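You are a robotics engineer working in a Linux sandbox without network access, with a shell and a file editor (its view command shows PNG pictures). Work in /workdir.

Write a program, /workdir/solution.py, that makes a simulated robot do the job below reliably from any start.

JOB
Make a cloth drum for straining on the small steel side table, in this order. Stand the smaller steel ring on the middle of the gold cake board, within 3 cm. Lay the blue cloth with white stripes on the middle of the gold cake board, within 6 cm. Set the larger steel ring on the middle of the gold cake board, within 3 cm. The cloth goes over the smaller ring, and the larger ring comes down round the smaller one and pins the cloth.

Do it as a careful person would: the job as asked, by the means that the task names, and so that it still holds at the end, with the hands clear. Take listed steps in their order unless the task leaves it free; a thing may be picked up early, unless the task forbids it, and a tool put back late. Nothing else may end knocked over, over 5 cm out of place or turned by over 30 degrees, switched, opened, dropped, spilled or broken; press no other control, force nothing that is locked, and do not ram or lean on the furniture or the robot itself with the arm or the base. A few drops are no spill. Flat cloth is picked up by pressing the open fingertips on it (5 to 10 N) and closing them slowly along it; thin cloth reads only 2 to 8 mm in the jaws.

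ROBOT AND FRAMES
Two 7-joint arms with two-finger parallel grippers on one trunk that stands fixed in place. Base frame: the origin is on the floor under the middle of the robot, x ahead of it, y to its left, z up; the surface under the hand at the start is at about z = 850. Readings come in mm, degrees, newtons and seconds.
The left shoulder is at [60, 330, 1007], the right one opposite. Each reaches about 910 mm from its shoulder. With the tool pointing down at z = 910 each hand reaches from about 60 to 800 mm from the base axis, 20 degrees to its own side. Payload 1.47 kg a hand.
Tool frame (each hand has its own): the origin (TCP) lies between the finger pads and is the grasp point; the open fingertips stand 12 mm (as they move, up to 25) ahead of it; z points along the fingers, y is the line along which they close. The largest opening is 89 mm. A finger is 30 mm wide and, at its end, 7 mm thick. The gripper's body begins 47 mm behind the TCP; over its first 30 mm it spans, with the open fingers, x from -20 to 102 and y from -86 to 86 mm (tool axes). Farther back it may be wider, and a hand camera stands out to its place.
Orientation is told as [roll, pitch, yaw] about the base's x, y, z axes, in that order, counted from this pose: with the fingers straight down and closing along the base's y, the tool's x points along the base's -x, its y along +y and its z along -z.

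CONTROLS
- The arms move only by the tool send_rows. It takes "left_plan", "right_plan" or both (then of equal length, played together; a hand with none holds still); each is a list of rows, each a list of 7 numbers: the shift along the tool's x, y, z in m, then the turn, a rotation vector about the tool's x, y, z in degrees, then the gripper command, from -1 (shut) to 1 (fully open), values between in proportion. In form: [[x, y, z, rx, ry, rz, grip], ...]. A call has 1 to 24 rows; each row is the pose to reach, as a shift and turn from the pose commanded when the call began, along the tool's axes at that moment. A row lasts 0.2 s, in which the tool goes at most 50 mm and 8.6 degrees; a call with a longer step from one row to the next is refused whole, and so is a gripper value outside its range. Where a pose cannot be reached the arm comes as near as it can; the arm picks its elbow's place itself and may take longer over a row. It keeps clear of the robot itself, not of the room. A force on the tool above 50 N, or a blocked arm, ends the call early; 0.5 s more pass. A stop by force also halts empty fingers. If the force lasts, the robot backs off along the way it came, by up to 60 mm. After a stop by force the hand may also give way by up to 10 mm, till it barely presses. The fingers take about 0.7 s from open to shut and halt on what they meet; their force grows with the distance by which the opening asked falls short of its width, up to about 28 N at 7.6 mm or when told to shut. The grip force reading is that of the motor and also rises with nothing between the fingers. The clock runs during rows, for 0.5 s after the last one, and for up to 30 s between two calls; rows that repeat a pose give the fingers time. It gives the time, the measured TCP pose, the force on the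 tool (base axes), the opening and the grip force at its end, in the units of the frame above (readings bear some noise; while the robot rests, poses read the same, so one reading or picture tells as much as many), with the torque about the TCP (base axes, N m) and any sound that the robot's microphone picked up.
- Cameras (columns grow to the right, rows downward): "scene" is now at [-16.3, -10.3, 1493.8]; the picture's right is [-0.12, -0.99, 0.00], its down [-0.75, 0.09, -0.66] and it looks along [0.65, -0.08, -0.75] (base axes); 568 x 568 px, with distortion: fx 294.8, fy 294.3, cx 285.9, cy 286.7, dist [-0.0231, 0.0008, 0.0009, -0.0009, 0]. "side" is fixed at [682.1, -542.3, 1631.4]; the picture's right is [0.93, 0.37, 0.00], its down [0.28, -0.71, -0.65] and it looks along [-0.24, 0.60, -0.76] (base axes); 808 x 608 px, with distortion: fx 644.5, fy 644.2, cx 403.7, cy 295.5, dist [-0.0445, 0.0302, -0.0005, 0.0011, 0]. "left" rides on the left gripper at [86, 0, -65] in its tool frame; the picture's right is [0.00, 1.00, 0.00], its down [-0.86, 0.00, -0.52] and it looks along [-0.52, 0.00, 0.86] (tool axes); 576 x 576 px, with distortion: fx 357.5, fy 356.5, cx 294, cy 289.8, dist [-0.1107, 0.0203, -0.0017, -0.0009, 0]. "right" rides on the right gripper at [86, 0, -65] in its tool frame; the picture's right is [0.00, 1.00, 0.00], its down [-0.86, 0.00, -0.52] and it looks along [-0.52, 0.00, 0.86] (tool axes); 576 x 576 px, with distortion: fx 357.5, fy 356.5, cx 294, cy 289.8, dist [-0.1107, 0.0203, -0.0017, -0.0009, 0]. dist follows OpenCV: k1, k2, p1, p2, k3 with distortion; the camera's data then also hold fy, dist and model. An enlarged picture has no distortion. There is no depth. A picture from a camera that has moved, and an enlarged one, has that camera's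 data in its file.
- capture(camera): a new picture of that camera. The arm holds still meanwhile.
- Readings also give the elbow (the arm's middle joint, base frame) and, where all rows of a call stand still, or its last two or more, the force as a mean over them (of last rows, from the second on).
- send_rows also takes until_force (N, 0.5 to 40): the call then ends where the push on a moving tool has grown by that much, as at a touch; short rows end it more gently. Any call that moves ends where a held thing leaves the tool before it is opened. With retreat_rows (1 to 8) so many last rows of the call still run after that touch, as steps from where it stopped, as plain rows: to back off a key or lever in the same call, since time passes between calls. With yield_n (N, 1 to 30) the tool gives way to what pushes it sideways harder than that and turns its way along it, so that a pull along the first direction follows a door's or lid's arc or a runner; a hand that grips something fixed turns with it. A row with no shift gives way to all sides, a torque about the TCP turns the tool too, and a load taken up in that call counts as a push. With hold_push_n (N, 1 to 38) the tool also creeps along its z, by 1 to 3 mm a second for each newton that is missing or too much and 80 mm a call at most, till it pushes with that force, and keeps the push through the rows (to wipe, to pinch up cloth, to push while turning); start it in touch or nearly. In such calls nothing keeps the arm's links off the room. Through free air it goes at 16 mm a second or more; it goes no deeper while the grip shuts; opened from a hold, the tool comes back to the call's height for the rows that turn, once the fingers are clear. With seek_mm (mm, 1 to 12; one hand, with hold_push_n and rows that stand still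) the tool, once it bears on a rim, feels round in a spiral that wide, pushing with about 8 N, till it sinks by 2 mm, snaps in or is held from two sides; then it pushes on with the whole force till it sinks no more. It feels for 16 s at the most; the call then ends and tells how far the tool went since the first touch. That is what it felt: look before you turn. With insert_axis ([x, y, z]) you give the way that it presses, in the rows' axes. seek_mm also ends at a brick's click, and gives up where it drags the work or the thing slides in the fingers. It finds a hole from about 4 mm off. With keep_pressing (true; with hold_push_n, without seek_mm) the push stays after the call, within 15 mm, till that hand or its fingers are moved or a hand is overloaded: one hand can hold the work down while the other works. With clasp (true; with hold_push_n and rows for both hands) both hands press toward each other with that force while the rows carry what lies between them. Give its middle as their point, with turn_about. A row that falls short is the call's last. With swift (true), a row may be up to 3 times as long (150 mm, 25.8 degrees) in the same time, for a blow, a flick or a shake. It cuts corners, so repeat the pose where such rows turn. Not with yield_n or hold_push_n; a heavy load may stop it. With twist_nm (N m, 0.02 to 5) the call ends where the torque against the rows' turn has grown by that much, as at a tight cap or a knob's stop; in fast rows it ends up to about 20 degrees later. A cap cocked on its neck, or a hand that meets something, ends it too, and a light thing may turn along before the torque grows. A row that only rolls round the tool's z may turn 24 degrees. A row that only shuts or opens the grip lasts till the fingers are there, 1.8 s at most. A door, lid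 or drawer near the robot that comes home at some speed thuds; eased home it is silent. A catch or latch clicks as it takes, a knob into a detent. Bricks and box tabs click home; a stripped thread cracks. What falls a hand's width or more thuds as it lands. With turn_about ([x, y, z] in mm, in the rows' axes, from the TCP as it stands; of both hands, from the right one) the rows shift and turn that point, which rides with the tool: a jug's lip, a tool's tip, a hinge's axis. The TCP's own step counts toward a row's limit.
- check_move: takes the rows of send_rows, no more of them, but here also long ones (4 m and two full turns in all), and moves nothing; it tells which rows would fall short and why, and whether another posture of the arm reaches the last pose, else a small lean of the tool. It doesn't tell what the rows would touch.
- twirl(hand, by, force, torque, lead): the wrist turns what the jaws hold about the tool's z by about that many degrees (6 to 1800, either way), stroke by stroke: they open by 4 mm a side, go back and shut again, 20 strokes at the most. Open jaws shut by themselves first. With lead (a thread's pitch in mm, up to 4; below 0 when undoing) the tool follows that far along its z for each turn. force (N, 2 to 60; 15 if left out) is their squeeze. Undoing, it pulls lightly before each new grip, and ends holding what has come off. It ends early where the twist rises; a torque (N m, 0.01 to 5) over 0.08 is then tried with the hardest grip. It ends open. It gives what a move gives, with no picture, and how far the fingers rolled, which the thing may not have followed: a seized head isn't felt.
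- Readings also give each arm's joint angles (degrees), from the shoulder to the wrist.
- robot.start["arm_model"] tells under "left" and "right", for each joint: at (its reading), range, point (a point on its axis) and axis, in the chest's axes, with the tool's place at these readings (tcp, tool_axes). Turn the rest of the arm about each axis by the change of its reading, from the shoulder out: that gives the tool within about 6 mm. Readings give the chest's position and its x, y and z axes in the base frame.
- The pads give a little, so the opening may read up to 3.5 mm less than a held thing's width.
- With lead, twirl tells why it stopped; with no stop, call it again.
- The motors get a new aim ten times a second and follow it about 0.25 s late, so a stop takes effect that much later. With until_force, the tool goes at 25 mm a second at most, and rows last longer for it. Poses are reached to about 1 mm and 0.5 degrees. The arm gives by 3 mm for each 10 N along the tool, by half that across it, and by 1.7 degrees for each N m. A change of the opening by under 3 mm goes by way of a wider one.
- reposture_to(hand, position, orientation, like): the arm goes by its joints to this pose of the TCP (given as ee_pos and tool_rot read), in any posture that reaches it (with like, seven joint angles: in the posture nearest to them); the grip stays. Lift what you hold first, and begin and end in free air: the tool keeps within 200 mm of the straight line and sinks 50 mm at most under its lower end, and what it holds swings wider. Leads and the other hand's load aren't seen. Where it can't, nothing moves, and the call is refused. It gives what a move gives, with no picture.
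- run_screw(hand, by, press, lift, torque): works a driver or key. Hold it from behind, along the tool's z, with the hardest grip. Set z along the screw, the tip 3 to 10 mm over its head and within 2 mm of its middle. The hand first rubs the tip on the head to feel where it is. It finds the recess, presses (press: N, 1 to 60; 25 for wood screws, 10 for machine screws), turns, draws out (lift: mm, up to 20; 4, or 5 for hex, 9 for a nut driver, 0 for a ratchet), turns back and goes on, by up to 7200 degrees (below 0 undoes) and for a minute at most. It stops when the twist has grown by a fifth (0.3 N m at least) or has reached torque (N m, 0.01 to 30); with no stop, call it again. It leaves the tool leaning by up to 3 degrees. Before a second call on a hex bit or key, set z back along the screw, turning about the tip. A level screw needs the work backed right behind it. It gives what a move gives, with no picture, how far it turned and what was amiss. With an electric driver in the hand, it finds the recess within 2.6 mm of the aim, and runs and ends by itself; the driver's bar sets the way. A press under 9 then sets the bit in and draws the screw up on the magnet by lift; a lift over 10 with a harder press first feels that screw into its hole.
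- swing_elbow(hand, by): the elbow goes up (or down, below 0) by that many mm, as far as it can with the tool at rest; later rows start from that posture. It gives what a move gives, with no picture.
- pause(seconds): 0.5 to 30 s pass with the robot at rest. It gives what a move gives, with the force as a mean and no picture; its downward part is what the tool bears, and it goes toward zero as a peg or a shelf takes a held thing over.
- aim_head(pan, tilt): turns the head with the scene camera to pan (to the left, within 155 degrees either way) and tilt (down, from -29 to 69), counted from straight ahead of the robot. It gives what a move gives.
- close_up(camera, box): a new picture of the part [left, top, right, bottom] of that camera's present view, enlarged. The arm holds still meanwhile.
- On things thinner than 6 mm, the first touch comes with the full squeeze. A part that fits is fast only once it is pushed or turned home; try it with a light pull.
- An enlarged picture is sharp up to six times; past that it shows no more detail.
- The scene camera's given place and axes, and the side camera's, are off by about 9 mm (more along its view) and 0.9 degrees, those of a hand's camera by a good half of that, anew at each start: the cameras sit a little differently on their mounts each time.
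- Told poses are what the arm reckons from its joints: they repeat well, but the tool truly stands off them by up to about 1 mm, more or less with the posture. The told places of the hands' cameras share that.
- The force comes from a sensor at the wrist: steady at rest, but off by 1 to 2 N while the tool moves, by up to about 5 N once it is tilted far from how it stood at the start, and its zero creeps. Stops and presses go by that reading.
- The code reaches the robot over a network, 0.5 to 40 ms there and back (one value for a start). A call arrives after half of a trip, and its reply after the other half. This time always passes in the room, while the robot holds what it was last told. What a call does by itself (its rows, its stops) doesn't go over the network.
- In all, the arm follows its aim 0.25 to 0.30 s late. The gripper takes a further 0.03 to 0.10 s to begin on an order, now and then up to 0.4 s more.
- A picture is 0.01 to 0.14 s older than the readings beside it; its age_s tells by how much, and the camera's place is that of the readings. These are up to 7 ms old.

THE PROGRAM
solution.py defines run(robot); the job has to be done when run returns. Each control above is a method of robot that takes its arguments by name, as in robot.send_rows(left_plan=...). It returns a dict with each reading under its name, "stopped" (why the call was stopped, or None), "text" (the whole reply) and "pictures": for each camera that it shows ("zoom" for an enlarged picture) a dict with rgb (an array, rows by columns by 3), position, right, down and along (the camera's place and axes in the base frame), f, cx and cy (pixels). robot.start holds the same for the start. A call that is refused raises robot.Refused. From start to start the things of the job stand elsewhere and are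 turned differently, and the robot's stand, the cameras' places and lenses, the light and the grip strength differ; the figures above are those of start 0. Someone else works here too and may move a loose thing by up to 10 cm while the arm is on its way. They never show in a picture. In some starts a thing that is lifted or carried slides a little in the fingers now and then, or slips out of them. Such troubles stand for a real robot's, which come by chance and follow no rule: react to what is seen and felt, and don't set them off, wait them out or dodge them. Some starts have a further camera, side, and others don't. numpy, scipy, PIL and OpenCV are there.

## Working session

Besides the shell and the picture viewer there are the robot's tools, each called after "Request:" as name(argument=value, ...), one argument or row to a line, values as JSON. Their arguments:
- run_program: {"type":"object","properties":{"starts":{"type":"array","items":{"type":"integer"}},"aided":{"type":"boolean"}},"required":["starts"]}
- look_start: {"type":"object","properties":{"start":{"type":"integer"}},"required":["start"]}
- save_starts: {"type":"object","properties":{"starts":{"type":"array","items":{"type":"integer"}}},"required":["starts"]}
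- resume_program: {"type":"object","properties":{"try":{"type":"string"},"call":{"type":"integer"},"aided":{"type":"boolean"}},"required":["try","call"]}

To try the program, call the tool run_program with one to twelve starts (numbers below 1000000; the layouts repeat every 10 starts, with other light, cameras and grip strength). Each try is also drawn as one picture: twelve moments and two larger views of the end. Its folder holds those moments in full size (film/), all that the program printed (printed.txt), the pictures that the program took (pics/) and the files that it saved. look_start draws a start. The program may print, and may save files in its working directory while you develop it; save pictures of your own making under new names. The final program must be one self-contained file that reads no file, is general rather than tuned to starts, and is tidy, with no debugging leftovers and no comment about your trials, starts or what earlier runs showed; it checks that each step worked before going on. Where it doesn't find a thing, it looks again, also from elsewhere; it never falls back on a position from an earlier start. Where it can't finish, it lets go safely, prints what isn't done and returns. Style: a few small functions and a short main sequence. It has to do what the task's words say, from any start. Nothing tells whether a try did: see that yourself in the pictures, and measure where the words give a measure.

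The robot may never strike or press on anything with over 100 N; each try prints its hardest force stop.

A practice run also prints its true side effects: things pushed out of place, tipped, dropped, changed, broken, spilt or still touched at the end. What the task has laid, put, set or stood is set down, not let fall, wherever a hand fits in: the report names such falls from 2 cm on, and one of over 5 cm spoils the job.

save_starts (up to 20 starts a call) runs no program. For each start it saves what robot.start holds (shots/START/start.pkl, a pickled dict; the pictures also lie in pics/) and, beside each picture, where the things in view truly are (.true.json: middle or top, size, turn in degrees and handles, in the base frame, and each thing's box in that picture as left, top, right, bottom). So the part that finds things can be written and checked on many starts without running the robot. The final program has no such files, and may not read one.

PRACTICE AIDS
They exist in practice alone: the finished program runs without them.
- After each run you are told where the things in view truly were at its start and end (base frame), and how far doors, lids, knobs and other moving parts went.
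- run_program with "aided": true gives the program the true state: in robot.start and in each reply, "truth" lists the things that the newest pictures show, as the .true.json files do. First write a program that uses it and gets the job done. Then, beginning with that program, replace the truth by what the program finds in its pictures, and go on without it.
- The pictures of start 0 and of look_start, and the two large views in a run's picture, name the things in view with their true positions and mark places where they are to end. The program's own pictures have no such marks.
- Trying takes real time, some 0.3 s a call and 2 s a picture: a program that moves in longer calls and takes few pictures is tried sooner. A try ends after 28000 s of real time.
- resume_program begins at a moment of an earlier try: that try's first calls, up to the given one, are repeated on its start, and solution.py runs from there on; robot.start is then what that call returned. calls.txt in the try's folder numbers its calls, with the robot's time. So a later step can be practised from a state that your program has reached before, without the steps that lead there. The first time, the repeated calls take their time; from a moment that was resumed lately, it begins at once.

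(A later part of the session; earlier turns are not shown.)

```bash
cd /workdir; mkdir -p view; python3 -c "
import pickle,numpy as np,cv2
for cam in ['scene','side']:
    ims=[]
    for i in range(12):
        s=pickle.load(open(f'shots/{i}/start.pkl','rb'))
        im=s['pictures'][cam]['rgb']
        im=cv2.resize(im,(480,480) if cam=='scene' else (480,360),interpolation=cv2.INTER_AREA)
        cv2.putText(im,str(i),(5,25),0,0.8,(255,0,0),2)
        ims.append(im)
    g=np.vstack([np.hstack(ims[r*4:r*4+4]) for r in range(3)])
    cv2.imwrite(f'view/{cam}.png',g[:,:,::-1])
for i in range(20):
    s=pickle.load(open(f'shots/{i}/start.pkl','rb'))
    print(i,s['left_tool_rot'],s['right_tool_rot'],s['left_joint angles'],s['right_joint angles'],s['pictures']['side']['position'], s['pictures']['left']['f'], s['pictures']['left']['rgb'].shape, s['pictures']['scene']['f'], s['pictures']['scene']['rgb'].shape)
"
```

```text
0 [0.0, 0.0, 0.0] [0.0, 0.0, -0.1] [67.2, -29.7, -25.7, 106.0, -12.6, 100.9, -137.9] [56.0, -17.7, -17.4, 100.3, -5.3, 96.6, -141.2] [ 682.1 -542.3 1631.4] 357.5 (576, 576, 3) 294.8 (568, 568, 3)
1 [0.0, 0.0, 0.0] [0.0, 0.0, 0.0] [48.8, -18.7, -11.8, 108.1, -3.8, 90.1, -142.4] [61.0, -23.5, -21.8, 105.0, -8.6, 96.9, -140.2] [ 817.7  444.3 1766.6] 357.5 (576, 576, 3) 246.8 (568, 568, 3)
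2 [0.1, 0.0, 0.0] [0.0, 0.0, -0.1] [-44.8, 7.2, 4.9, 93.6, -0.8, 79.1, 140.2] [62.0, -24.9, -23.0, 115.0, -9.5, 88.1, -138.6] [ 778.5 1036.2 1605.5] 357.5 (576, 576, 3) 242.4 (568, 568, 3)
3 [0.0, 0.0, 0.0] [0.0, 0.0, -0.1] [68.7, -25.0, -27.0, 107.0, -11.1, 95.5, -137.2] [69.0, -29.7, -27.5, 112.6, -13.3, 94.1, -136.2] [ 783.8 -578.2 1735.9] 357.5 (576, 576, 3) 278.7 (568, 568, 3)
4 [-0.1, -0.1, 0.0] [0.0, 0.1, -0.1] [57.8, -20.4, -19.1, 104.2, -6.6, 95.1, -140.7] [61.6, -26.9, -22.7, 111.7, -10.0, 93.4, -139.3] [ 731.6  737.6 1499.3] 357.5 (576, 576, 3) 262.9 (568, 568, 3)
5 [0.1, 0.0, 0.0] [-0.2, -0.1, -0.1] [50.3, -15.0, -12.0, 100.6, -3.2, 94.1, -141.6] [64.1, -34.7, -25.0, 118.8, -14.1, 93.2, -137.6] [ 596.7  672.7 1645. ] 357.5 (576, 576, 3) 281.7 (568, 568, 3)
6 [0.0, 0.0, 0.0] [0.0, 0.0, 0.0] [-40.6, -14.8, -2.1, 110.2, -0.5, 84.6, 137.4] [78.3, -34.2, -44.0, 118.3, -23.1, 87.9, -139.4] [ 701.6  986.4 1651.6] 357.5 (576, 576, 3) 247.6 (568, 568, 3)
7 [0.0, 0.0, 0.0] [0.0, 0.1, 0.0] [63.8, -20.6, -23.8, 115.3, -8.2, 83.7, -137.7] [69.1, -29.2, -27.5, 112.1, -13.0, 94.2, -136.3] [ 740.7  634.  1556.8] 357.5 (576, 576, 3) 261.5 (568, 568, 3)
8 [0.0, 0.0, 0.0] [0.0, 0.0, 0.0] [52.6, -20.1, -15.0, 113.8, -5.1, 85.7, -141.2] [65.4, -36.9, -24.3, 110.5, -14.7, 103.4, -138.0] [ 731.7 -592.5 1743.9] 357.5 (576, 576, 3) 240.9 (568, 568, 3)
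9 [0.0, 0.0, 0.0] [0.0, 0.0, 0.0] [46.6, -21.2, -10.8, 114.1, -3.9, 86.8, -143.3] [69.0, -31.2, -27.5, 113.5, -13.9, 94.6, -136.1] [ 738.2 -634.3 1573.1] 357.5 (576, 576, 3) 242.8 (568, 568, 3)
10 [0.0, 0.0, 0.0] [0.1, -0.1, 0.0] [-34.6, -13.3, -7.4, 101.7, -1.8, 91.5, 138.1] [57.2, -22.4, -19.1, 103.4, -7.2, 97.7, -141.5] [ 689.9  819.4 1758.3] 357.5 (576, 576, 3) 256.1 (568, 568, 3)
11 [-0.1, 0.1, 0.2] [0.0, -0.1, -0.3] [39.5, -17.5, -3.9, 112.2, -1.0, 85.2, -144.0] [77.2, -37.3, -43.0, 119.5, -24.5, 89.6, -139.0] [ 583.3  729.  1518.6] 357.5 (576, 576, 3) 281.9 (568, 568, 3)
12 [0.0, 0.0, 0.0] [0.0, 0.0, 0.0] [51.2, -23.6, -15.2, 106.2, -6.1, 96.6, -143.5] [66.2, -25.4, -25.2, 102.3, -10.7, 100.7, -138.8] [ 630.5 -798.6 1506.7] 357.5 (576, 576, 3) 284.9 (568, 568, 3)
13 [-0.1, 0.1, 0.0] [0.0, 0.0, -0.1] [41.3, -20.4, -6.9, 108.5, -2.3, 91.8, -145.2] [68.5, -36.0, -25.9, 108.4, -15.4, 104.3, -136.7] [ 723.8 -734.8 1611.9] 357.5 (576, 576, 3) 266.1 (568, 568, 3)
14 [-0.1, 0.0, 0.0] [0.0, 0.0, 0.0] [-37.5, -14.3, -3.9, 107.1, -0.9, 87.2, 138.8] [57.8, -22.1, -19.3, 106.8, -7.2, 94.1, -140.7] [ 753.6 -737.  2005.5] 357.5 (576, 576, 3) 295.9 (568, 568, 3)
15 [0.0, -0.1, 0.0] [0.2, -0.1, 0.0] [39.7, -17.6, -4.2, 109.5, -1.3, 88.0, -144.2] [76.3, -40.4, -40.4, 115.8, -24.9, 96.3, -139.7] [ 458.4 1052.3 1720.1] 357.5 (576, 576, 3) 265.3 (568, 568, 3)
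16 [0.0, -0.1, 0.0] [0.0, 0.0, 0.0] [78.5, -30.9, -43.5, 113.5, -20.7, 89.9, -140.7] [78.9, -33.4, -44.1, 116.8, -22.6, 88.6, -139.5] [ 756.8 -525.4 1740.6] 357.5 (576, 576, 3) 243.2 (568, 568, 3)
17 [0.0, 0.0, 0.0] [0.0, 0.0, 0.0] [-46.2, -15.2, 8.2, 112.8, 2.2, 82.3, 141.5] [70.2, -28.4, -27.4, 103.7, -12.9, 101.6, -137.0] [ 654.8  898.4 1699.2] 357.5 (576, 576, 3) 260.5 (568, 568, 3)
18 [0.0, -0.1, 0.0] [0.0, 0.1, -0.1] [39.2, -17.7, -3.5, 113.9, -1.1, 83.7, -144.0] [77.1, -38.5, -41.4, 115.6, -24.4, 94.9, -139.6] [ 816.7  727.3 1471.8] 357.5 (576, 576, 3) 262.8 (568, 568, 3)
19 [0.0, 0.0, 0.0] [-0.1, 0.1, -0.2] [53.4, -31.7, -18.3, 120.5, -9.5, 89.9, -142.3] [62.3, -26.2, -23.7, 118.9, -10.2, 85.6, -138.2] [ 798.2  625.1 1594.8] 357.5 (576, 576, 3) 279.6 (568, 568, 3)
```

View /workdir/view/scene.png

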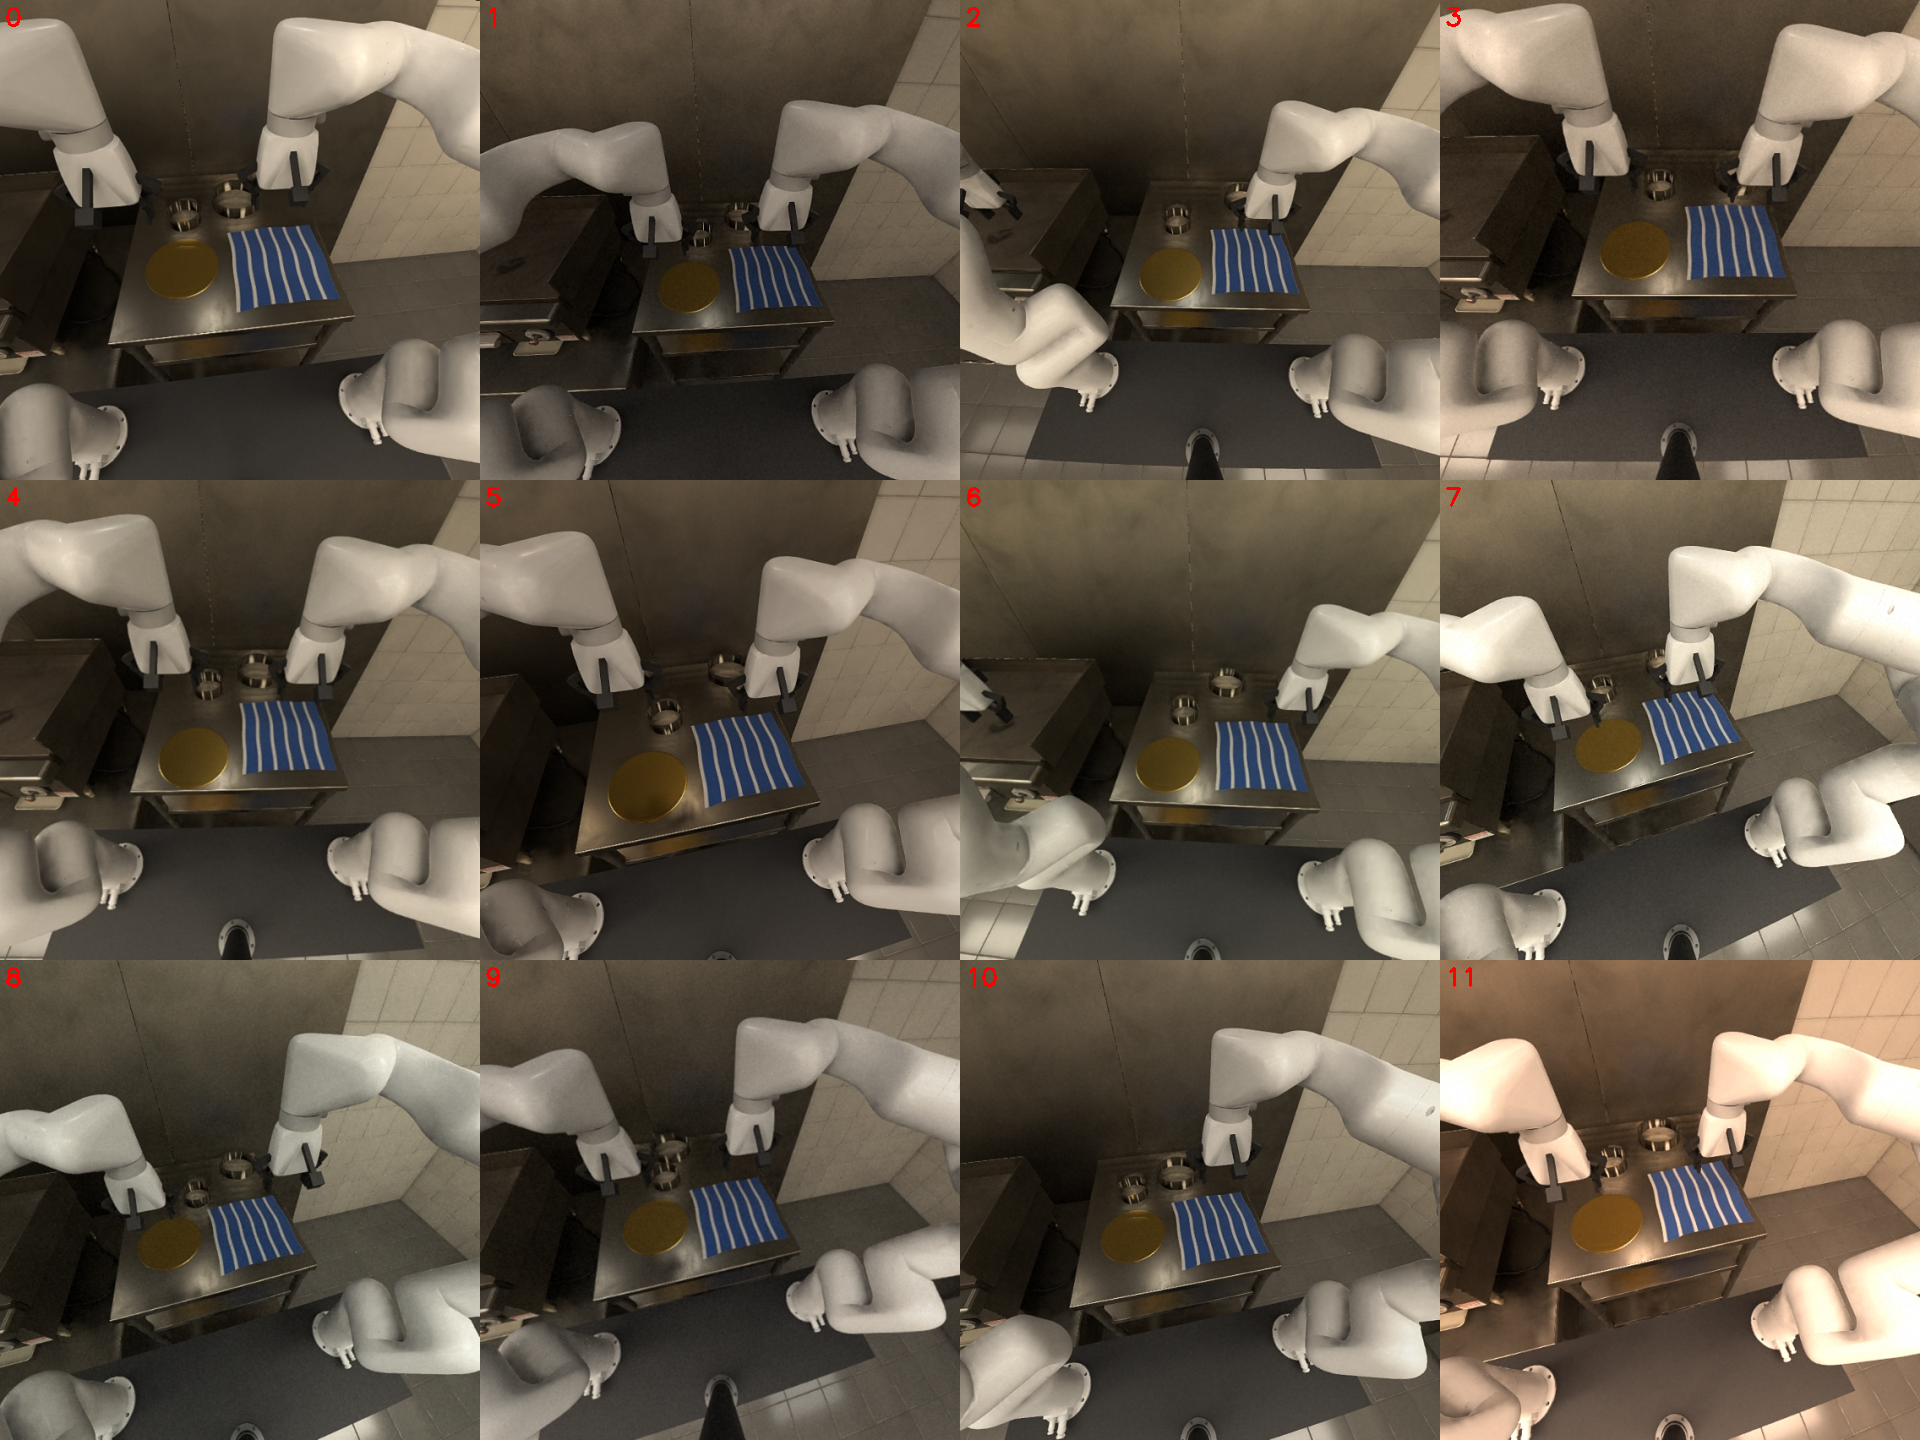

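View /workdir/view/side.png

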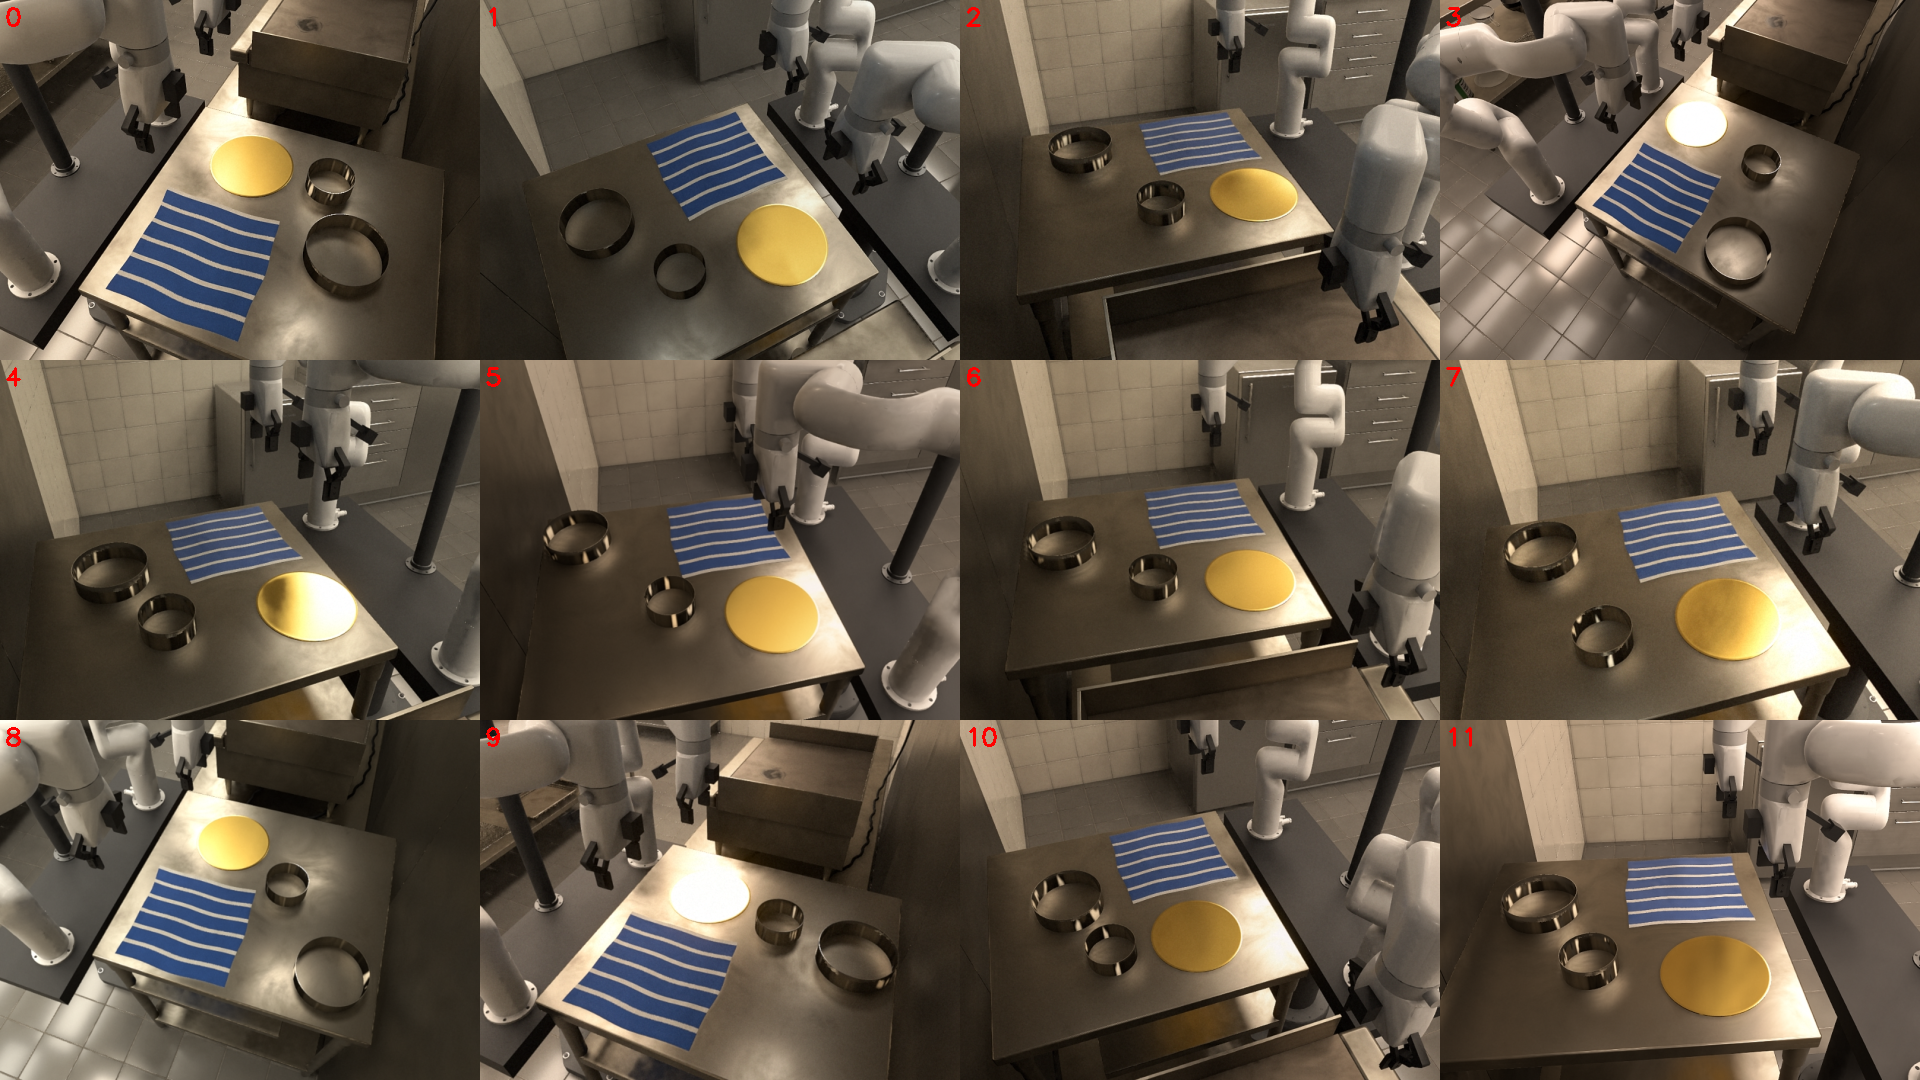

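```bash
mkdir -p /workdir/dev; cd /workdir/dev; cat > base.py <<'EOF'
import numpy as np, cv2, pickle
from scipy.spatial.transform import Rotation as Rot, Slerp

DOWN = np.diag([-1.0, 1.0, -1.0])
HANDS = ("left", "right")

def frame(yaw, lean=0.0):
    return Rot.from_euler("z", yaw, degrees=True).as_matrix() @ Rot.from_euler("y", -lean, degrees=True).as_matrix() @ DOWN

class Rig:
    def __init__(self, robot):
        self.robot = robot
        self.now = robot.start
        self.grip = {h: (1.0 if self.now[h+"_finger_gap"] > 12 else -1.0) for h in HANDS}
        self.n = 0
    def pos(self, h): return np.array(self.now[h + "_ee_pos"], float)
    def rot(self, h): return Rot.from_euler("xyz", self.now[h + "_tool_rot"], degrees=True).as_matrix() @ DOWN
    def say(self, tag):
        n = self.now
        print(f"[{n['clock']:.1f}] {tag}: stop={n['stopped']}")
        for h in HANDS:
            print("    ", h, n[h+"_ee_pos"], n[h+"_tool_rot"], "F", n[h+"_contact_force"], "T", n[h+"_ft_torque"], "gap", n[h+"_finger_gap"], n[h+"_gripper_force"], "q", n[h+"_joint angles"])
    def rows(self, h, poses):
        p0, r0 = self.pos(h), self.rot(h)
        return [[*map(float, r0.T @ (np.array(p) - p0) / 1000), *map(float, Rot.from_matrix(r0.T @ r).as_rotvec(degrees=True)), float(g)] for p, r, g in poses]
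    def play(self, paths, **kw):
        n = len(next(iter(paths.values())))
        for i in range(0, n, 24):
            self.now = self.robot.send_rows(**{h + "_plan": self.rows(h, p[i:i + 24]) for h, p in paths.items()}, **kw)
            for h, p in paths.items(): self.grip[h] = p[i:i+24][-1][2]
            if self.now["stopped"]: break
        return self.now
    def move(self, goals, step=40.0, turn=7.5, n=1, **kw):
        """goals: hand -> (pos, rot or None, grip or None)"""
        g = {}
        for h, (p, r, gr) in goals.items():
            p = self.pos(h) if p is None else np.array(p, float)
            r = self.rot(h) if r is None else r
            gr = self.grip[h] if gr is None else gr
            rv = Rot.from_matrix(r @ self.rot(h).T).as_rotvec()
            g[h] = p, rv, gr
            n = max(n, int(np.ceil(np.linalg.norm(p - self.pos(h)) / step)), int(np.ceil(np.degrees(np.linalg.norm(rv)) / turn)))
        ts = np.arange(1, n + 1) / n
        return self.play({h: [(self.pos(h) + t * (p - self.pos(h)), Rot.from_rotvec(t * rv).as_matrix() @ self.rot(h), gr) for t in ts] for h, (p, rv, gr) in g.items()}, **kw)
    def snap(self, cam):
        r = self.robot.capture(camera=cam)
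        self.truth = {t["name"]: t for t in r.get("truth", [])} if isinstance(r.get("truth"), list) else r.get("truth")
        return r["pictures"][cam]

def opening(mm): return mm / 44.5 - 1
EOF
cat > e1.py <<'EOF'
def run(robot):
    rig = Rig(robot)
    print(robot.start.get("truth"))
    tr = robot.start["truth"]
    T = {t["name"]: t for t in (tr if isinstance(tr, list) else tr["things"])}
    small = np.array(T["second smallest mousse ring"]["centre"]); board = np.array(T["gold cake board"]["centre"])
    r = robot.check_move(right_plan=rig.rows("right", [([800, -157, 890], frame(-90), 1)]))
    print({k: v for k, v in r.items() if k != 'pictures'})
    r = robot.check_move(right_plan=rig.rows("right", [([600, -157, 890], frame(-90), 1)]))
    print({k: v for k, v in r.items() if k != 'pictures'})
    yaw = 70
    d = np.array([np.cos(np.radians(yaw - 90)), np.sin(np.radians(yaw - 90)), 0])
    g = small - 59.5 * d
    rig.move({"left": ([g[0], g[1], 980], frame(yaw), opening(50)), "right": ([400, -330, 1100], frame(-60), 1)}); rig.say("above")
    print({k: v for k, v in rig.now.items() if k != 'pictures'}, list(rig.now["pictures"]))
    rig.snap("left")
    rig.move({"left": ([g[0], g[1], 890], None, None)}, step=20); rig.say("down")
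    rig.move({"left": (None, None, -1)}, n=3); rig.say("shut")
    rig.move({"left": ([g[0], g[1], 910], None, None)}, step=10); rig.say("lift")
    rig.snap("left"); print(rig.truth)
    g = board - 59.5 * d
    rig.move({"left": ([g[0], g[1], 910], frame(yaw), None)}, step=25); rig.say("carry")
    rig.snap("left"); print(rig.truth)
    rig.move({"left": ([g[0], g[1], 885], frame(yaw), None)}, step=2, until_force=4); rig.say("lower")
    rig.move({"left": (None, None, opening(40))}, n=2); rig.say("open")
    rig.move({"left": ([g[0], g[1], 1000], frame(yaw), None)}); rig.say("up")
    rig.snap("left"); print(rig.truth)
EOF
cat base.py e1.py > ../solution.py
```

```text
(no output)
```

Request:
run_program(
  starts=[0],
  aided=true,
)

```text
start 0: the program ran to its end; ended at 16 s after 14 calls; force stops 0; side effects: none; picture: runs/002_start0/film.png
truly, at the start (base frame, mm): second smallest mousse ring middle [680.0, 130.0, 875.0], turned -90.0 degrees; gold cake board face top [465.0, 131.0, 853.0], turned 16.0 degrees; dish cloth middle [451.0, -176.0, 851.0], its own corners [[290.0, -23.0, 851.0], [298.0, -326.0, 851.0], [602.0, -323.0, 851.0], [594.0, -21.0, 851.0]], 100% lying open; largest mousse ring middle [757.0, -65.0, 875.0], turned 106.0 degrees; gold cake board middle [465.0, 131.0, 851.0], turned 16.0 degrees
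truly, at the end (base frame, mm): second smallest mousse ring middle [464.0, 132.0, 878.0], turned -89.0 degrees; gold cake board face top [465.0, 131.0, 853.0], turned 16.0 degrees; dish cloth middle [451.0, -176.0, 851.0], its own corners [[290.0, -23.0, 851.0], [298.0, -326.0, 851.0], [602.0, -323.0, 851.0], [594.0, -21.0, 851.0]], 100% lying open; largest mousse ring middle [757.0, -65.0, 875.0], turned 106.0 degrees; gold cake board middle [465.0, 131.0, 851.0], turned 16.0 degrees
ies_open': 1.0}, 'largest mousse ring': {'name': 'largest mousse ring', 'centre': [757.0, -65.0, 875.0], 'size': [180.0, 180.0, 50.0], 'yaw': 106.0, 'tilt': 0, 'foot_top_z': [850.0, 900.0]}, 'gold cake board': {'name': 'gold cake board', 'centre': [465.0, 131.0, 851.0], 'size': [230.0, 230.0, 3.0], 'yaw': 16.0, 'tilt': 0, 'foot_top_z': [850.0, 853.0]}}
[13.6] lower: stop=stopped in row 11 (left hand): the force on the tool changed by as much as was asked; the commanded pose now lies on the row's line, as far along as the tool got
     left [409.8, 151.2, 892.4] [-0.3, 0.1, 69.9] F [0.0, 0.3, -0.1] T [-0.12, 0.02, 0.0] gap 6.0 27.1 q [69.3, -12.0, -41.4, 139.8, -10.4, 49.4, -74.9]
     right [400.1, -329.2, 1100.3] [0.0, -0.3, -59.9] F [-0.5, 0.2, -0.4] T [-0.03, -0.07, 0.01] gap 88.8 0.0 q [34.2, -30.0, -24.7, 120.0, -12.3, 87.6, -107.1]
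[14.9] open: stop=None
     left [409.7, 151.2, 892.3] [-0.3, 0.1, 69.9] F [0.0, 0.4, -0.1] T [-0.07, 0.0, -0.01] gap 40.0 0.1 q [69.2, -12.0, -41.4, 139.8, -10.4, 49.4, -74.9]
     right [400.1, -329.2, 1100.3] [0.0, -0.3, -59.9] F [-0.3, 0.0, -0.2] T [0.0, -0.04, 0.0] gap 88.8 0.0 q [34.2, -30.0, -24.7, 120.0, -12.3, 87.6, -107.1]
[16.0] up: stop=None
     left [408.8, 150.6, 1000.3] [-0.1, -0.2, 70.2] F [-0.5, 0.1, -0.2] T [-0.03, -0.07, 0.0] gap 40.0 0.0 q [67.1, -20.1, -35.2, 127.8, -12.5, 69.3, -71.8]
     right [400.2, -329.3, 1100.2] [0.0, -0.3, -59.9] F [0.0, -0.2, -0.3] T [0.03, -0.01, 0.0] gap 88.8 0.0 q [34.2, -30.0, -24.7, 120.0, -12.3, 87.6, -107.1]
{'second smallest mousse ring': {'name': 'second smallest mousse ring', 'centre': [464.0, 132.0, 878.0], 'size': [120.0, 120.0, 50.0], 'yaw': -89.0, 'tilt': 0, 'foot_top_z': [853.0, 903.0]}, 'gold cake board face': {'name': 'gold cake board face', 'top': [465.0, 131.0, 853.0], 'size': [184.0, 184.0], 'yaw': 16.0}, 'dish cloth': {'name': 'dish cloth', 'centre': [451.0, -176.0, 851.0], 'corners': [[602.0, -323.0, 851.0], [594.0, -21.0, 851.0], [290.0, -23.0, 851.0], [298.0, -326.0, 851.0]], 'top_z': 852.0, 'own_corners': [[290.0, -23.0, 851.0], [298.0, -326.0, 851.0], [602.0, -323.0, 851.0], [594.0, -21.0, 851.0]], 'lies_open': 1.0}, 'largest mousse ring': {'name': 'largest mousse ring', 'centre': [757.0, -65.0, 875.0], 'size': [180.0, 180.0, 50.0], 'yaw': 106.0, 'tilt': 0, 'foot_top_z': [850.0, 900.0]}, 'gold cake board': {'name': 'gold cake board', 'centre': [465.0, 131.0, 851.0], 'size': [230.0, 230.0, 3.0], 'yaw': 16.0, 'tilt': 0, 'foot_top_z': [850.0, 853.0]}}
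```

```bash
cd /workdir; ls -R runs/002_start0 | head -60; cut -c1-700 runs/002_start0/printed.txt | head -40; cat runs/002_start0/calls.txt | cut -c1-150
```

```text
runs/002_start0:
calls.txt
film
film.png
pics
printed.txt
solution.py

runs/002_start0/film:
00_0s.png
01_0s.png
02_6s.png
03_6s.png
04_6s.png
05_11s.png
06_11s.png
07_16s.png
08_16s.png
09_16s.png
10_16s.png
11_16s.png

runs/002_start0/pics:
000_left.json
000_left.png
000_right.json
000_right.png
000_scene.json
000_scene.png
000_side.json
000_side.png
004_left.json
004_left.png
009_left.json
009_left.png
012_left.json
012_left.png
017_left.json
017_left.png
[{'name': 'second smallest mousse ring', 'centre': [680.0, 130.0, 875.0], 'size': [120.0, 120.0, 50.0], 'yaw': -90.0, 'tilt': 0, 'foot_top_z': [850.0, 900.0]}, {'name': 'gold cake board face', 'top': [465.0, 131.0, 853.0], 'size': [184.0, 184.0], 'yaw': 16.0}, {'name': 'dish cloth', 'centre': [451.0, -176.0, 851.0], 'corners': [[602.0, -323.0, 851.0], [594.0, -21.0, 851.0], [290.0, -23.0, 851.0], [298.0, -326.0, 851.0]], 'top_z': 852.0, 'own_corners': [[290.0, -23.0, 851.0], [298.0, -326.0, 851.0], [602.0, -323.0, 851.0], [594.0, -21.0, 851.0]], 'lies_open': 1.0}, {'name': 'largest mousse ring', 'centre': [757.0, -65.0, 875.0], 'size': [180.0, 180.0, 50.0], 'yaw': 106.0, 'tilt': 0, 'foot_top
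{'stopped': None, 'text': 'right hand would fall short: row 1 (row 1: the arm is stretched; short by 71.0 mm and 12.0 degrees; no clear posture reaches the last pose from here; it does with the tool turned by [21.0, -21.0, 0.0] degrees about the base axes)', 'right hand would fall short': 'row 1 (row 1: the arm is stretched; short by 71.0 mm and 12.0 degrees; no clear posture reaches the last pose from here; it does with the tool turned by [21.0, -21.0, 0.0] degrees about the base axes)', 'truth': [{'name': 'second smallest mousse ring', 'centre': [680.0, 130.0, 875.0], 'size': [120.0, 120.0, 50.0], 'yaw': -90.0, 'tilt': 0, 'foot_top_z': [850.0, 900.0]}, {'name': 'gold cake board face', 'top
{'stopped': None, 'text': 'every row is in reach', 'every row is in reach': '', 'truth': [{'name': 'second smallest mousse ring', 'centre': [680.0, 130.0, 875.0], 'size': [120.0, 120.0, 50.0], 'yaw': -90.0, 'tilt': 0, 'foot_top_z': [850.0, 900.0]}, {'name': 'gold cake board face', 'top': [465.0, 131.0, 853.0], 'size': [184.0, 184.0], 'yaw': 16.0}, {'name': 'dish cloth', 'centre': [451.0, -176.0, 851.0], 'corners': [[602.0, -323.0, 851.0], [594.0, -21.0, 851.0], [290.0, -23.0, 851.0], [298.0, -326.0, 851.0]], 'top_z': 852.0, 'own_corners': [[290.0, -23.0, 851.0], [298.0, -326.0, 851.0], [602.0, -323.0, 851.0], [594.0, -21.0, 851.0]], 'lies_open': 1.0}, {'name': 'largest mousse ring', 'centre'
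[3.5] above: stop=None
     left [622.9, 150.0, 980.6] [-0.1, 0.1, 69.9] F [0.2, 0.6, -0.5] T [-0.11, 0.02, -0.01] gap 50.0 0.0 q [48.7, 28.7, -41.2, 83.3, 19.3, 75.0, -104.0]
     right [400.2, -329.2, 1100.3] [0.0, -0.3, -59.9] F [0.1, 0.0, -0.1] T [-0.01, 0.02, 0.0] gap 88.8 0.1 q [34.2, -30.0, -24.7, 120.0, -12.3, 87.6, -107.1]
{'stopped': None, 'text': "clock: 3.5\nleft_ee_pos: [622.9, 150.0, 980.6]\nleft_tool_rot: [-0.1, 0.1, 69.9]\nleft_contact_force: [0.2, 0.6, -0.5]\nleft_ft_torque: [-0.11, 0.02, -0.01]\nleft_finger_gap: 50.0\nleft_gripper_force: 0.0\nleft_joint angles: [48.7, 28.7, -41.2, 83.3, 19.3, 75.0, -104.0]\nleft_elbow: [201.9, 221.1, 1244.8]\nright_ee_pos: [400.2, -329.2, 1100.3]\nright_tool_rot: [0.0, -0.3, -59.9]\nright_contact_force: [0.1, 0.0, -0.1]\nright_ft_torque: [-0.01, 0.02, 0.0]\nright_finger_gap: 88.8\nright_gripper_force: 0.1\nright_joint angles: [34.2, -30.0, -24.7, 120.0, -12.3, 87.6, -107.1]\nright_elbow: [-14.9, -407.1, 1285.0]\nleft joints allow a turn about the tool's z of: [80.0, -
[5.8] down: stop=None
     left [625.2, 151.0, 889.1] [-0.1, 0.1, 69.9] F [-0.2, 0.4, 0.3] T [-0.07, -0.04, 0.0] gap 50.0 0.1 q [48.7, 33.5, -39.4, 92.1, 23.4, 62.8, -106.9]
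     right [400.1, -329.2, 1100.3] [0.0, -0.3, -59.9] F [-0.2, 0.3, -0.4] T [-0.06, -0.04, 0.0] gap 88.8 0.0 q [34.2, -30.0, -24.7, 120.0, -12.3, 87.6, -107.1]
[7.3] shut: stop=None
     left [625.3, 150.9, 889.3] [-0.1, 0.1, 69.9] F [-0.7, 0.3, 0.4] T [0.04, -0.09, 0.01] gap 6.0 26.7 q [48.8, 33.5, -39.5, 92.2, 23.3, 62.7, -106.9]
     right [400.1, -329.2, 1100.3] [0.0, -0.3, -59.9] F [-0.1, 0.2, -0.4] T [-0.04, -0.02, 0.0] gap 88.8 0.0 q [34.2, -30.0, -24.7, 120.0, -12.3, 87.6, -107.1]
[8.5] lift: stop=None
     left [623.6, 150.5, 910.2] [0.1, 0.1, 69.9] F [-0.1, 0.5, -1.6] T [-0.06, 0.07, 0.0] gap 6.0 27.0 q [48.9, 31.9, -39.8, 90.6, 21.9, 65.5, -106.0]
     right [400.1, -329.2, 1100.3] [0.0, -0.3, -59.9] F [-0.2, 0.3, -0.4] T [-0.04, -0.04, 0.0] gap 88.8 0.0 q [34.2, -30.0, -24.7, 120.0, -12.3, 87.6, -107.1]
{'second smallest mousse ring': {'name': 'second smallest mousse ring', 'centre': [677.0, 132.0, 896.0], 'size': [120.0, 120.0, 50.0], 'yaw': -89.0, 'tilt': 0, 'foot_top_z': [870.0, 921.0]}, 'gold cake board face': {'name': 'gold cake board face', 'top': [465.0, 131.0, 853.0], 'size': [184.0, 184.0], 'yaw': 16.0}, 'dish cloth': {'name': 'dish cloth', 'centre': [451.0, -176.0, 851.0], 'corners': [[602.0, -323.0, 851.0], [594.0, -21.0, 851.0], [290.0, -23.0, 851.0], [298.0, -326.0, 851.0]], 'top_z': 852.0, 'own_corners': [[290.0, -23.0, 851.0], [298.0, -326.0, 851.0], [602.0, -323.0, 851.0], [594.0, -21.0, 851.0]], 'lies_open': 1.0}, 'largest mousse ring': {'name': 'largest mousse ring', 'cent
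[10.8] carry: stop=None
     left [408.3, 150.9, 908.9] [0.1, 0.1, 69.9] F [-0.1, 0.3, -1.8] T [-0.03, 0.09, -0.01] gap 6.0 27.4 q [69.3, -14.0, -40.9, 138.1, -11.3, 53.1, -74.0]
     right [400.1, -329.3, 1100.2] [0.0, -0.2, -59.9] F [-0.4, -0.1, -0.3] T [0.0, -0.07, 0.0] gap 88.8 0.0 q [34.2, -30.0, -24.7, 120.0, -12.3, 87.6, -107.1]
{'second smallest mousse ring': {'name': 'second smallest mousse ring', 'centre': [462.0, 132.0, 894.0], 'size': [120.0, 120.0, 50.0], 'yaw': -89.0, 'tilt': 0, 'foot_top_z': [869.0, 920.0]}, 'gold cake board face': {'name': 'gold cake board face', 'top': [465.0, 131.0, 853.0], 'size': [184.0, 184.0], 'yaw': 16.0}, 'dish cloth': {'name': 'dish cloth', 'centre': [451.0, -176.0, 851.0], 'corners': [[602.0, -323.0, 851.0], [594.0, -21.0, 851.0], [290.0, -23.0, 851.0], [298.0, -326.0, 851.0]], 'top_z': 852.0, 'own_corners': [[290.0, -23.0, 851.0], [298.0, -326.0, 851.0], [602.0, -323.0, 851.0], [594.0, -21.0, 851.0]], 'lies_open': 1.0}, 'largest mousse ring': {'name': 'largest mousse ring', 'cent
[13.6] lower: stop=stopped in row 11 (left hand): the force on the tool changed by as much as was asked; the commanded pose now lies on the row's line, as far along as the tool got
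     left [409.8, 151.2, 892.4] [-0.3, 0.1, 69.9] F [0.0, 0.3, -0.1] T [-0.12, 0.02, 0.0] gap 6.0 27.1 q [69.3, -12.0, -41.4, 139.8, -10.4, 49.4, -74.9]
     right [400.1, -329.2, 1100.3] [0.0, -0.3, -59.9] F [-0.5, 0.2, -0.4] T [-0.03, -0.07, 0.01] gap 88.8 0.0 q [34.2, -30.0, -24.7, 120.0, -12.3, 87.6, -107.1]
[14.9] open: stop=None
     left [409.7, 151.2, 892.3] [-0.3, 0.1, 69.9] F [0.0, 0.4, -0.1] T [-0.07, 0.0, -0.01] gap 40.0 0.1 q [69.2, -12.0, -41.4, 139.8, -10.4, 49.4, -74.9]
     right [400.1, -329.2, 1100.3] [0.0, -0.3, -59.9] F [-0.3, 0.0, -0.2] T [0.0, -0.04, 0.0] gap 88.8 0.0 q [34.2, -30.0, -24.7, 120.0, -12.3, 87.6, -107.1]
[16.0] up: stop=None
     left [408.8, 150.6, 1000.3] [-0.1, -0.2, 70.2] F [-0.5, 0.1, -0.2] T [-0.03, -0.07, 0.0] gap 40.0 0.0 q [67.1, -20.1, -35.2, 127.8, -12.5, 69.3, -71.8]
     right [400.2, -329.3, 1100.2] [0.0, -0.3, -59.9] F [0.0, -0.2, -0.3] T [0.03, -0.01, 0.0] gap 88.8 0.0 q [34.2, -30.0, -24.7, 120.0, -12.3, 87.6, -107.1]
{'second smallest mousse ring': {'name': 'second smallest mousse ring', 'centre': [464.0, 132.0, 878.0], 'size': [120.0, 120.0, 50.0], 'yaw': -89.0, 'tilt': 0, 'foot_top_z': [853.0, 903.0]}, 'gold cake board face': {'name': 'gold cake board face', 'top': [465.0, 131.0, 853.0], 'size': [184.0, 184.0], 'yaw': 16.0}, 'dish cloth': {'name': 'dish cloth', 'centre': [451.0, -176.0, 851.0], 'corners': [[602.0, -323.0, 851.0], [594.0, -21.0, 851.0], [290.0, -23.0, 851.0], [298.0, -326.0, 851.0]], 'top_z': 852.0, 'own_corners': [[290.0, -23.0, 851.0], [298.0, -326.0, 851.0], [602.0, -323.0, 851.0], [594.0, -21.0, 851.0]], 'lies_open': 1.0}, 'largest mousse ring': {'name': 'largest mousse ring', 'cent
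1 0.1 s check_move
2 0.1 s check_move
3 3.5 s send_rows
4 3.5 s capture
5 5.8 s send_rows
6 7.3 s send_rows
7 8.5 s send_rows
8 8.5 s capture
9 10.8 s send_rows
10 10.8 s capture
11 13.6 s send_rows
12 14.9 s send_rows
13 16.0 s send_rows
14 16.1 s capture
```

View /workdir/runs/002_start0/film.png

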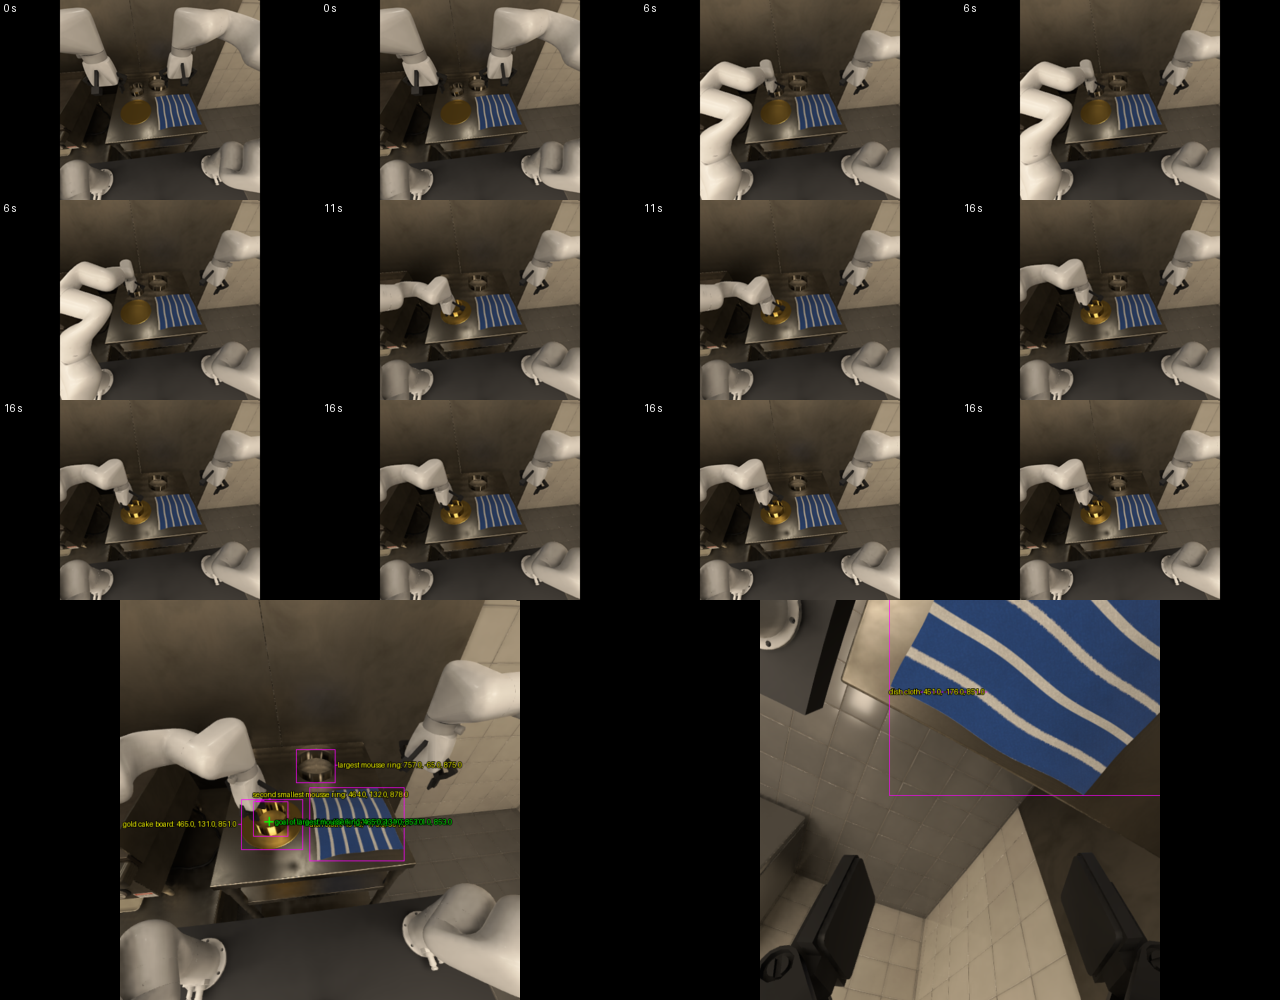

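```bash
cd /workdir/dev; cat > mont.py <<'EOF'
import sys, glob, cv2, numpy as np, os
# usage: mont.py out cols width files...
out, cols, w = sys.argv[1], int(sys.argv[2]), int(sys.argv[3])
ims = []
for f in sys.argv[4:]:
    im = cv2.imread(f); h = int(w * im.shape[0] / im.shape[1])
    im = cv2.resize(im, (w, h), interpolation=cv2.INTER_AREA)
    parts = f.split('/')
    run = [p for p in parts if '_start' in p]
    cv2.putText(im, (run[0] + ' ' if run else '') + os.path.basename(f)[:-4], (4, 16), 0, 0.5, (0, 255, 0), 1)
    ims.append(im)
H = max(i.shape[0] for i in ims)
ims = [np.pad(i, ((0, H - i.shape[0]), (0, 0), (0, 0))) for i in ims]
while len(ims) % cols: ims.append(np.zeros_like(ims[0]))
cv2.imwrite(out, np.vstack([np.hstack(ims[i:i + cols]) for i in range(0, len(ims), cols)]))
EOF
python3 - <<'EOF'
import re
s=open('/workdir/dev/base.py').read()
s=s.replace('''print(f"[{n['clock']:.1f}] {tag}: stop={n['stopped']}")''','''print(f"[{n['clock']:.1f}] {tag}: stop={str(n['stopped'])[:70]}")''')
s=s.replace('''n[h+"_tool_rot"], "F", n[h+"_contact_force"], "T", n[h+"_ft_torque"], "gap", n[h+"_finger_gap"], n[h+"_gripper_force"], "q", n[h+"_joint angles"])''','''n[h+"_tool_rot"], "F", n[h+"_contact_force"], "gap", n[h+"_finger_gap"], n[h+"_gripper_force"], "q7", n[h+"_joint angles"][6])''')
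s+='''
def show(rig, cam="side"):
    rig.snap(cam)
    for k, t in (rig.truth or {}).items():
        if "cloth" in k: print("   cloth", t["centre"], t.get("own_corners"), t.get("top_z"), t.get("lies_open"))
        elif "ring" in k: print("   ", k[:7], t["centre"], t["tilt"], end="")
    print()
'''
open('/workdir/dev/base.py','w').write(s)
EOF
cat > e2.py <<'EOF'
def run(robot):
    rig = Rig(robot)
    board = np.array([465, 131, 853.])
    L, R = np.array([594 - 35, -21 - 22]), np.array([602 - 35, -323 + 22])
    op = opening(55)
    rig.move({"left": ([*L, 960], frame(90), op), "right": ([*R, 960], frame(-90), op)}); rig.say("above")
    rig.move({"left": ([*L, 885], None, op), "right": ([*R, 885], None, op)}); rig.say("near")
    for h, p in (("left", L), ("right", R)):
        rig.move({h: ([*p, 855], None, op)}, step=2, until_force=4); rig.say("touch")
    show(rig)
    gs = np.linspace(op, -1, 12)
    rig.play({h: [(rig.pos(h), rig.rot(h), g) for g in [op, op, *gs, -1, -1]] for h in HANDS}, hold_push_n=7); rig.say("pinch")
    show(rig)
    rig.move({"left": ([*L, 930], None, None), "right": ([*R, 930], None, None)}, step=15); rig.say("lift")
    show(rig)
    rig.move({"left": ([L[0] - 150, L[1], 1160], None, None), "right": ([R[0] - 150, R[1], 1160], None, None)}, step=25); rig.say("hang")
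    show(rig)
    half = np.linalg.norm(L - R) / 2
    def both(x, z, **kw):
        rig.move({"left": ([board[0] + x, board[1] + half, z], None, None), "right": ([board[0] + x, board[1] - half, z], None, None)}, **kw); rig.say(f"{x} {z}")
        show(rig)
    both(-160, 1165, step=25)
    both(-130, 1120, step=15)
    both(-50, 1060, step=15)
    both(30, 990, step=15)
    both(85, 930, step=15)
    both(105, 890, step=10)
    rig.move({h: (None, None, opening(40)) for h in HANDS}, n=4); rig.say("open")
    show(rig)
    rig.move({h: (rig.pos(h) + [0, 0, 120], None, None) for h in HANDS}); rig.say("up")
    show(rig)
EOF
cat base.py e2.py > ../solution.py
```

```text
(no output)
```

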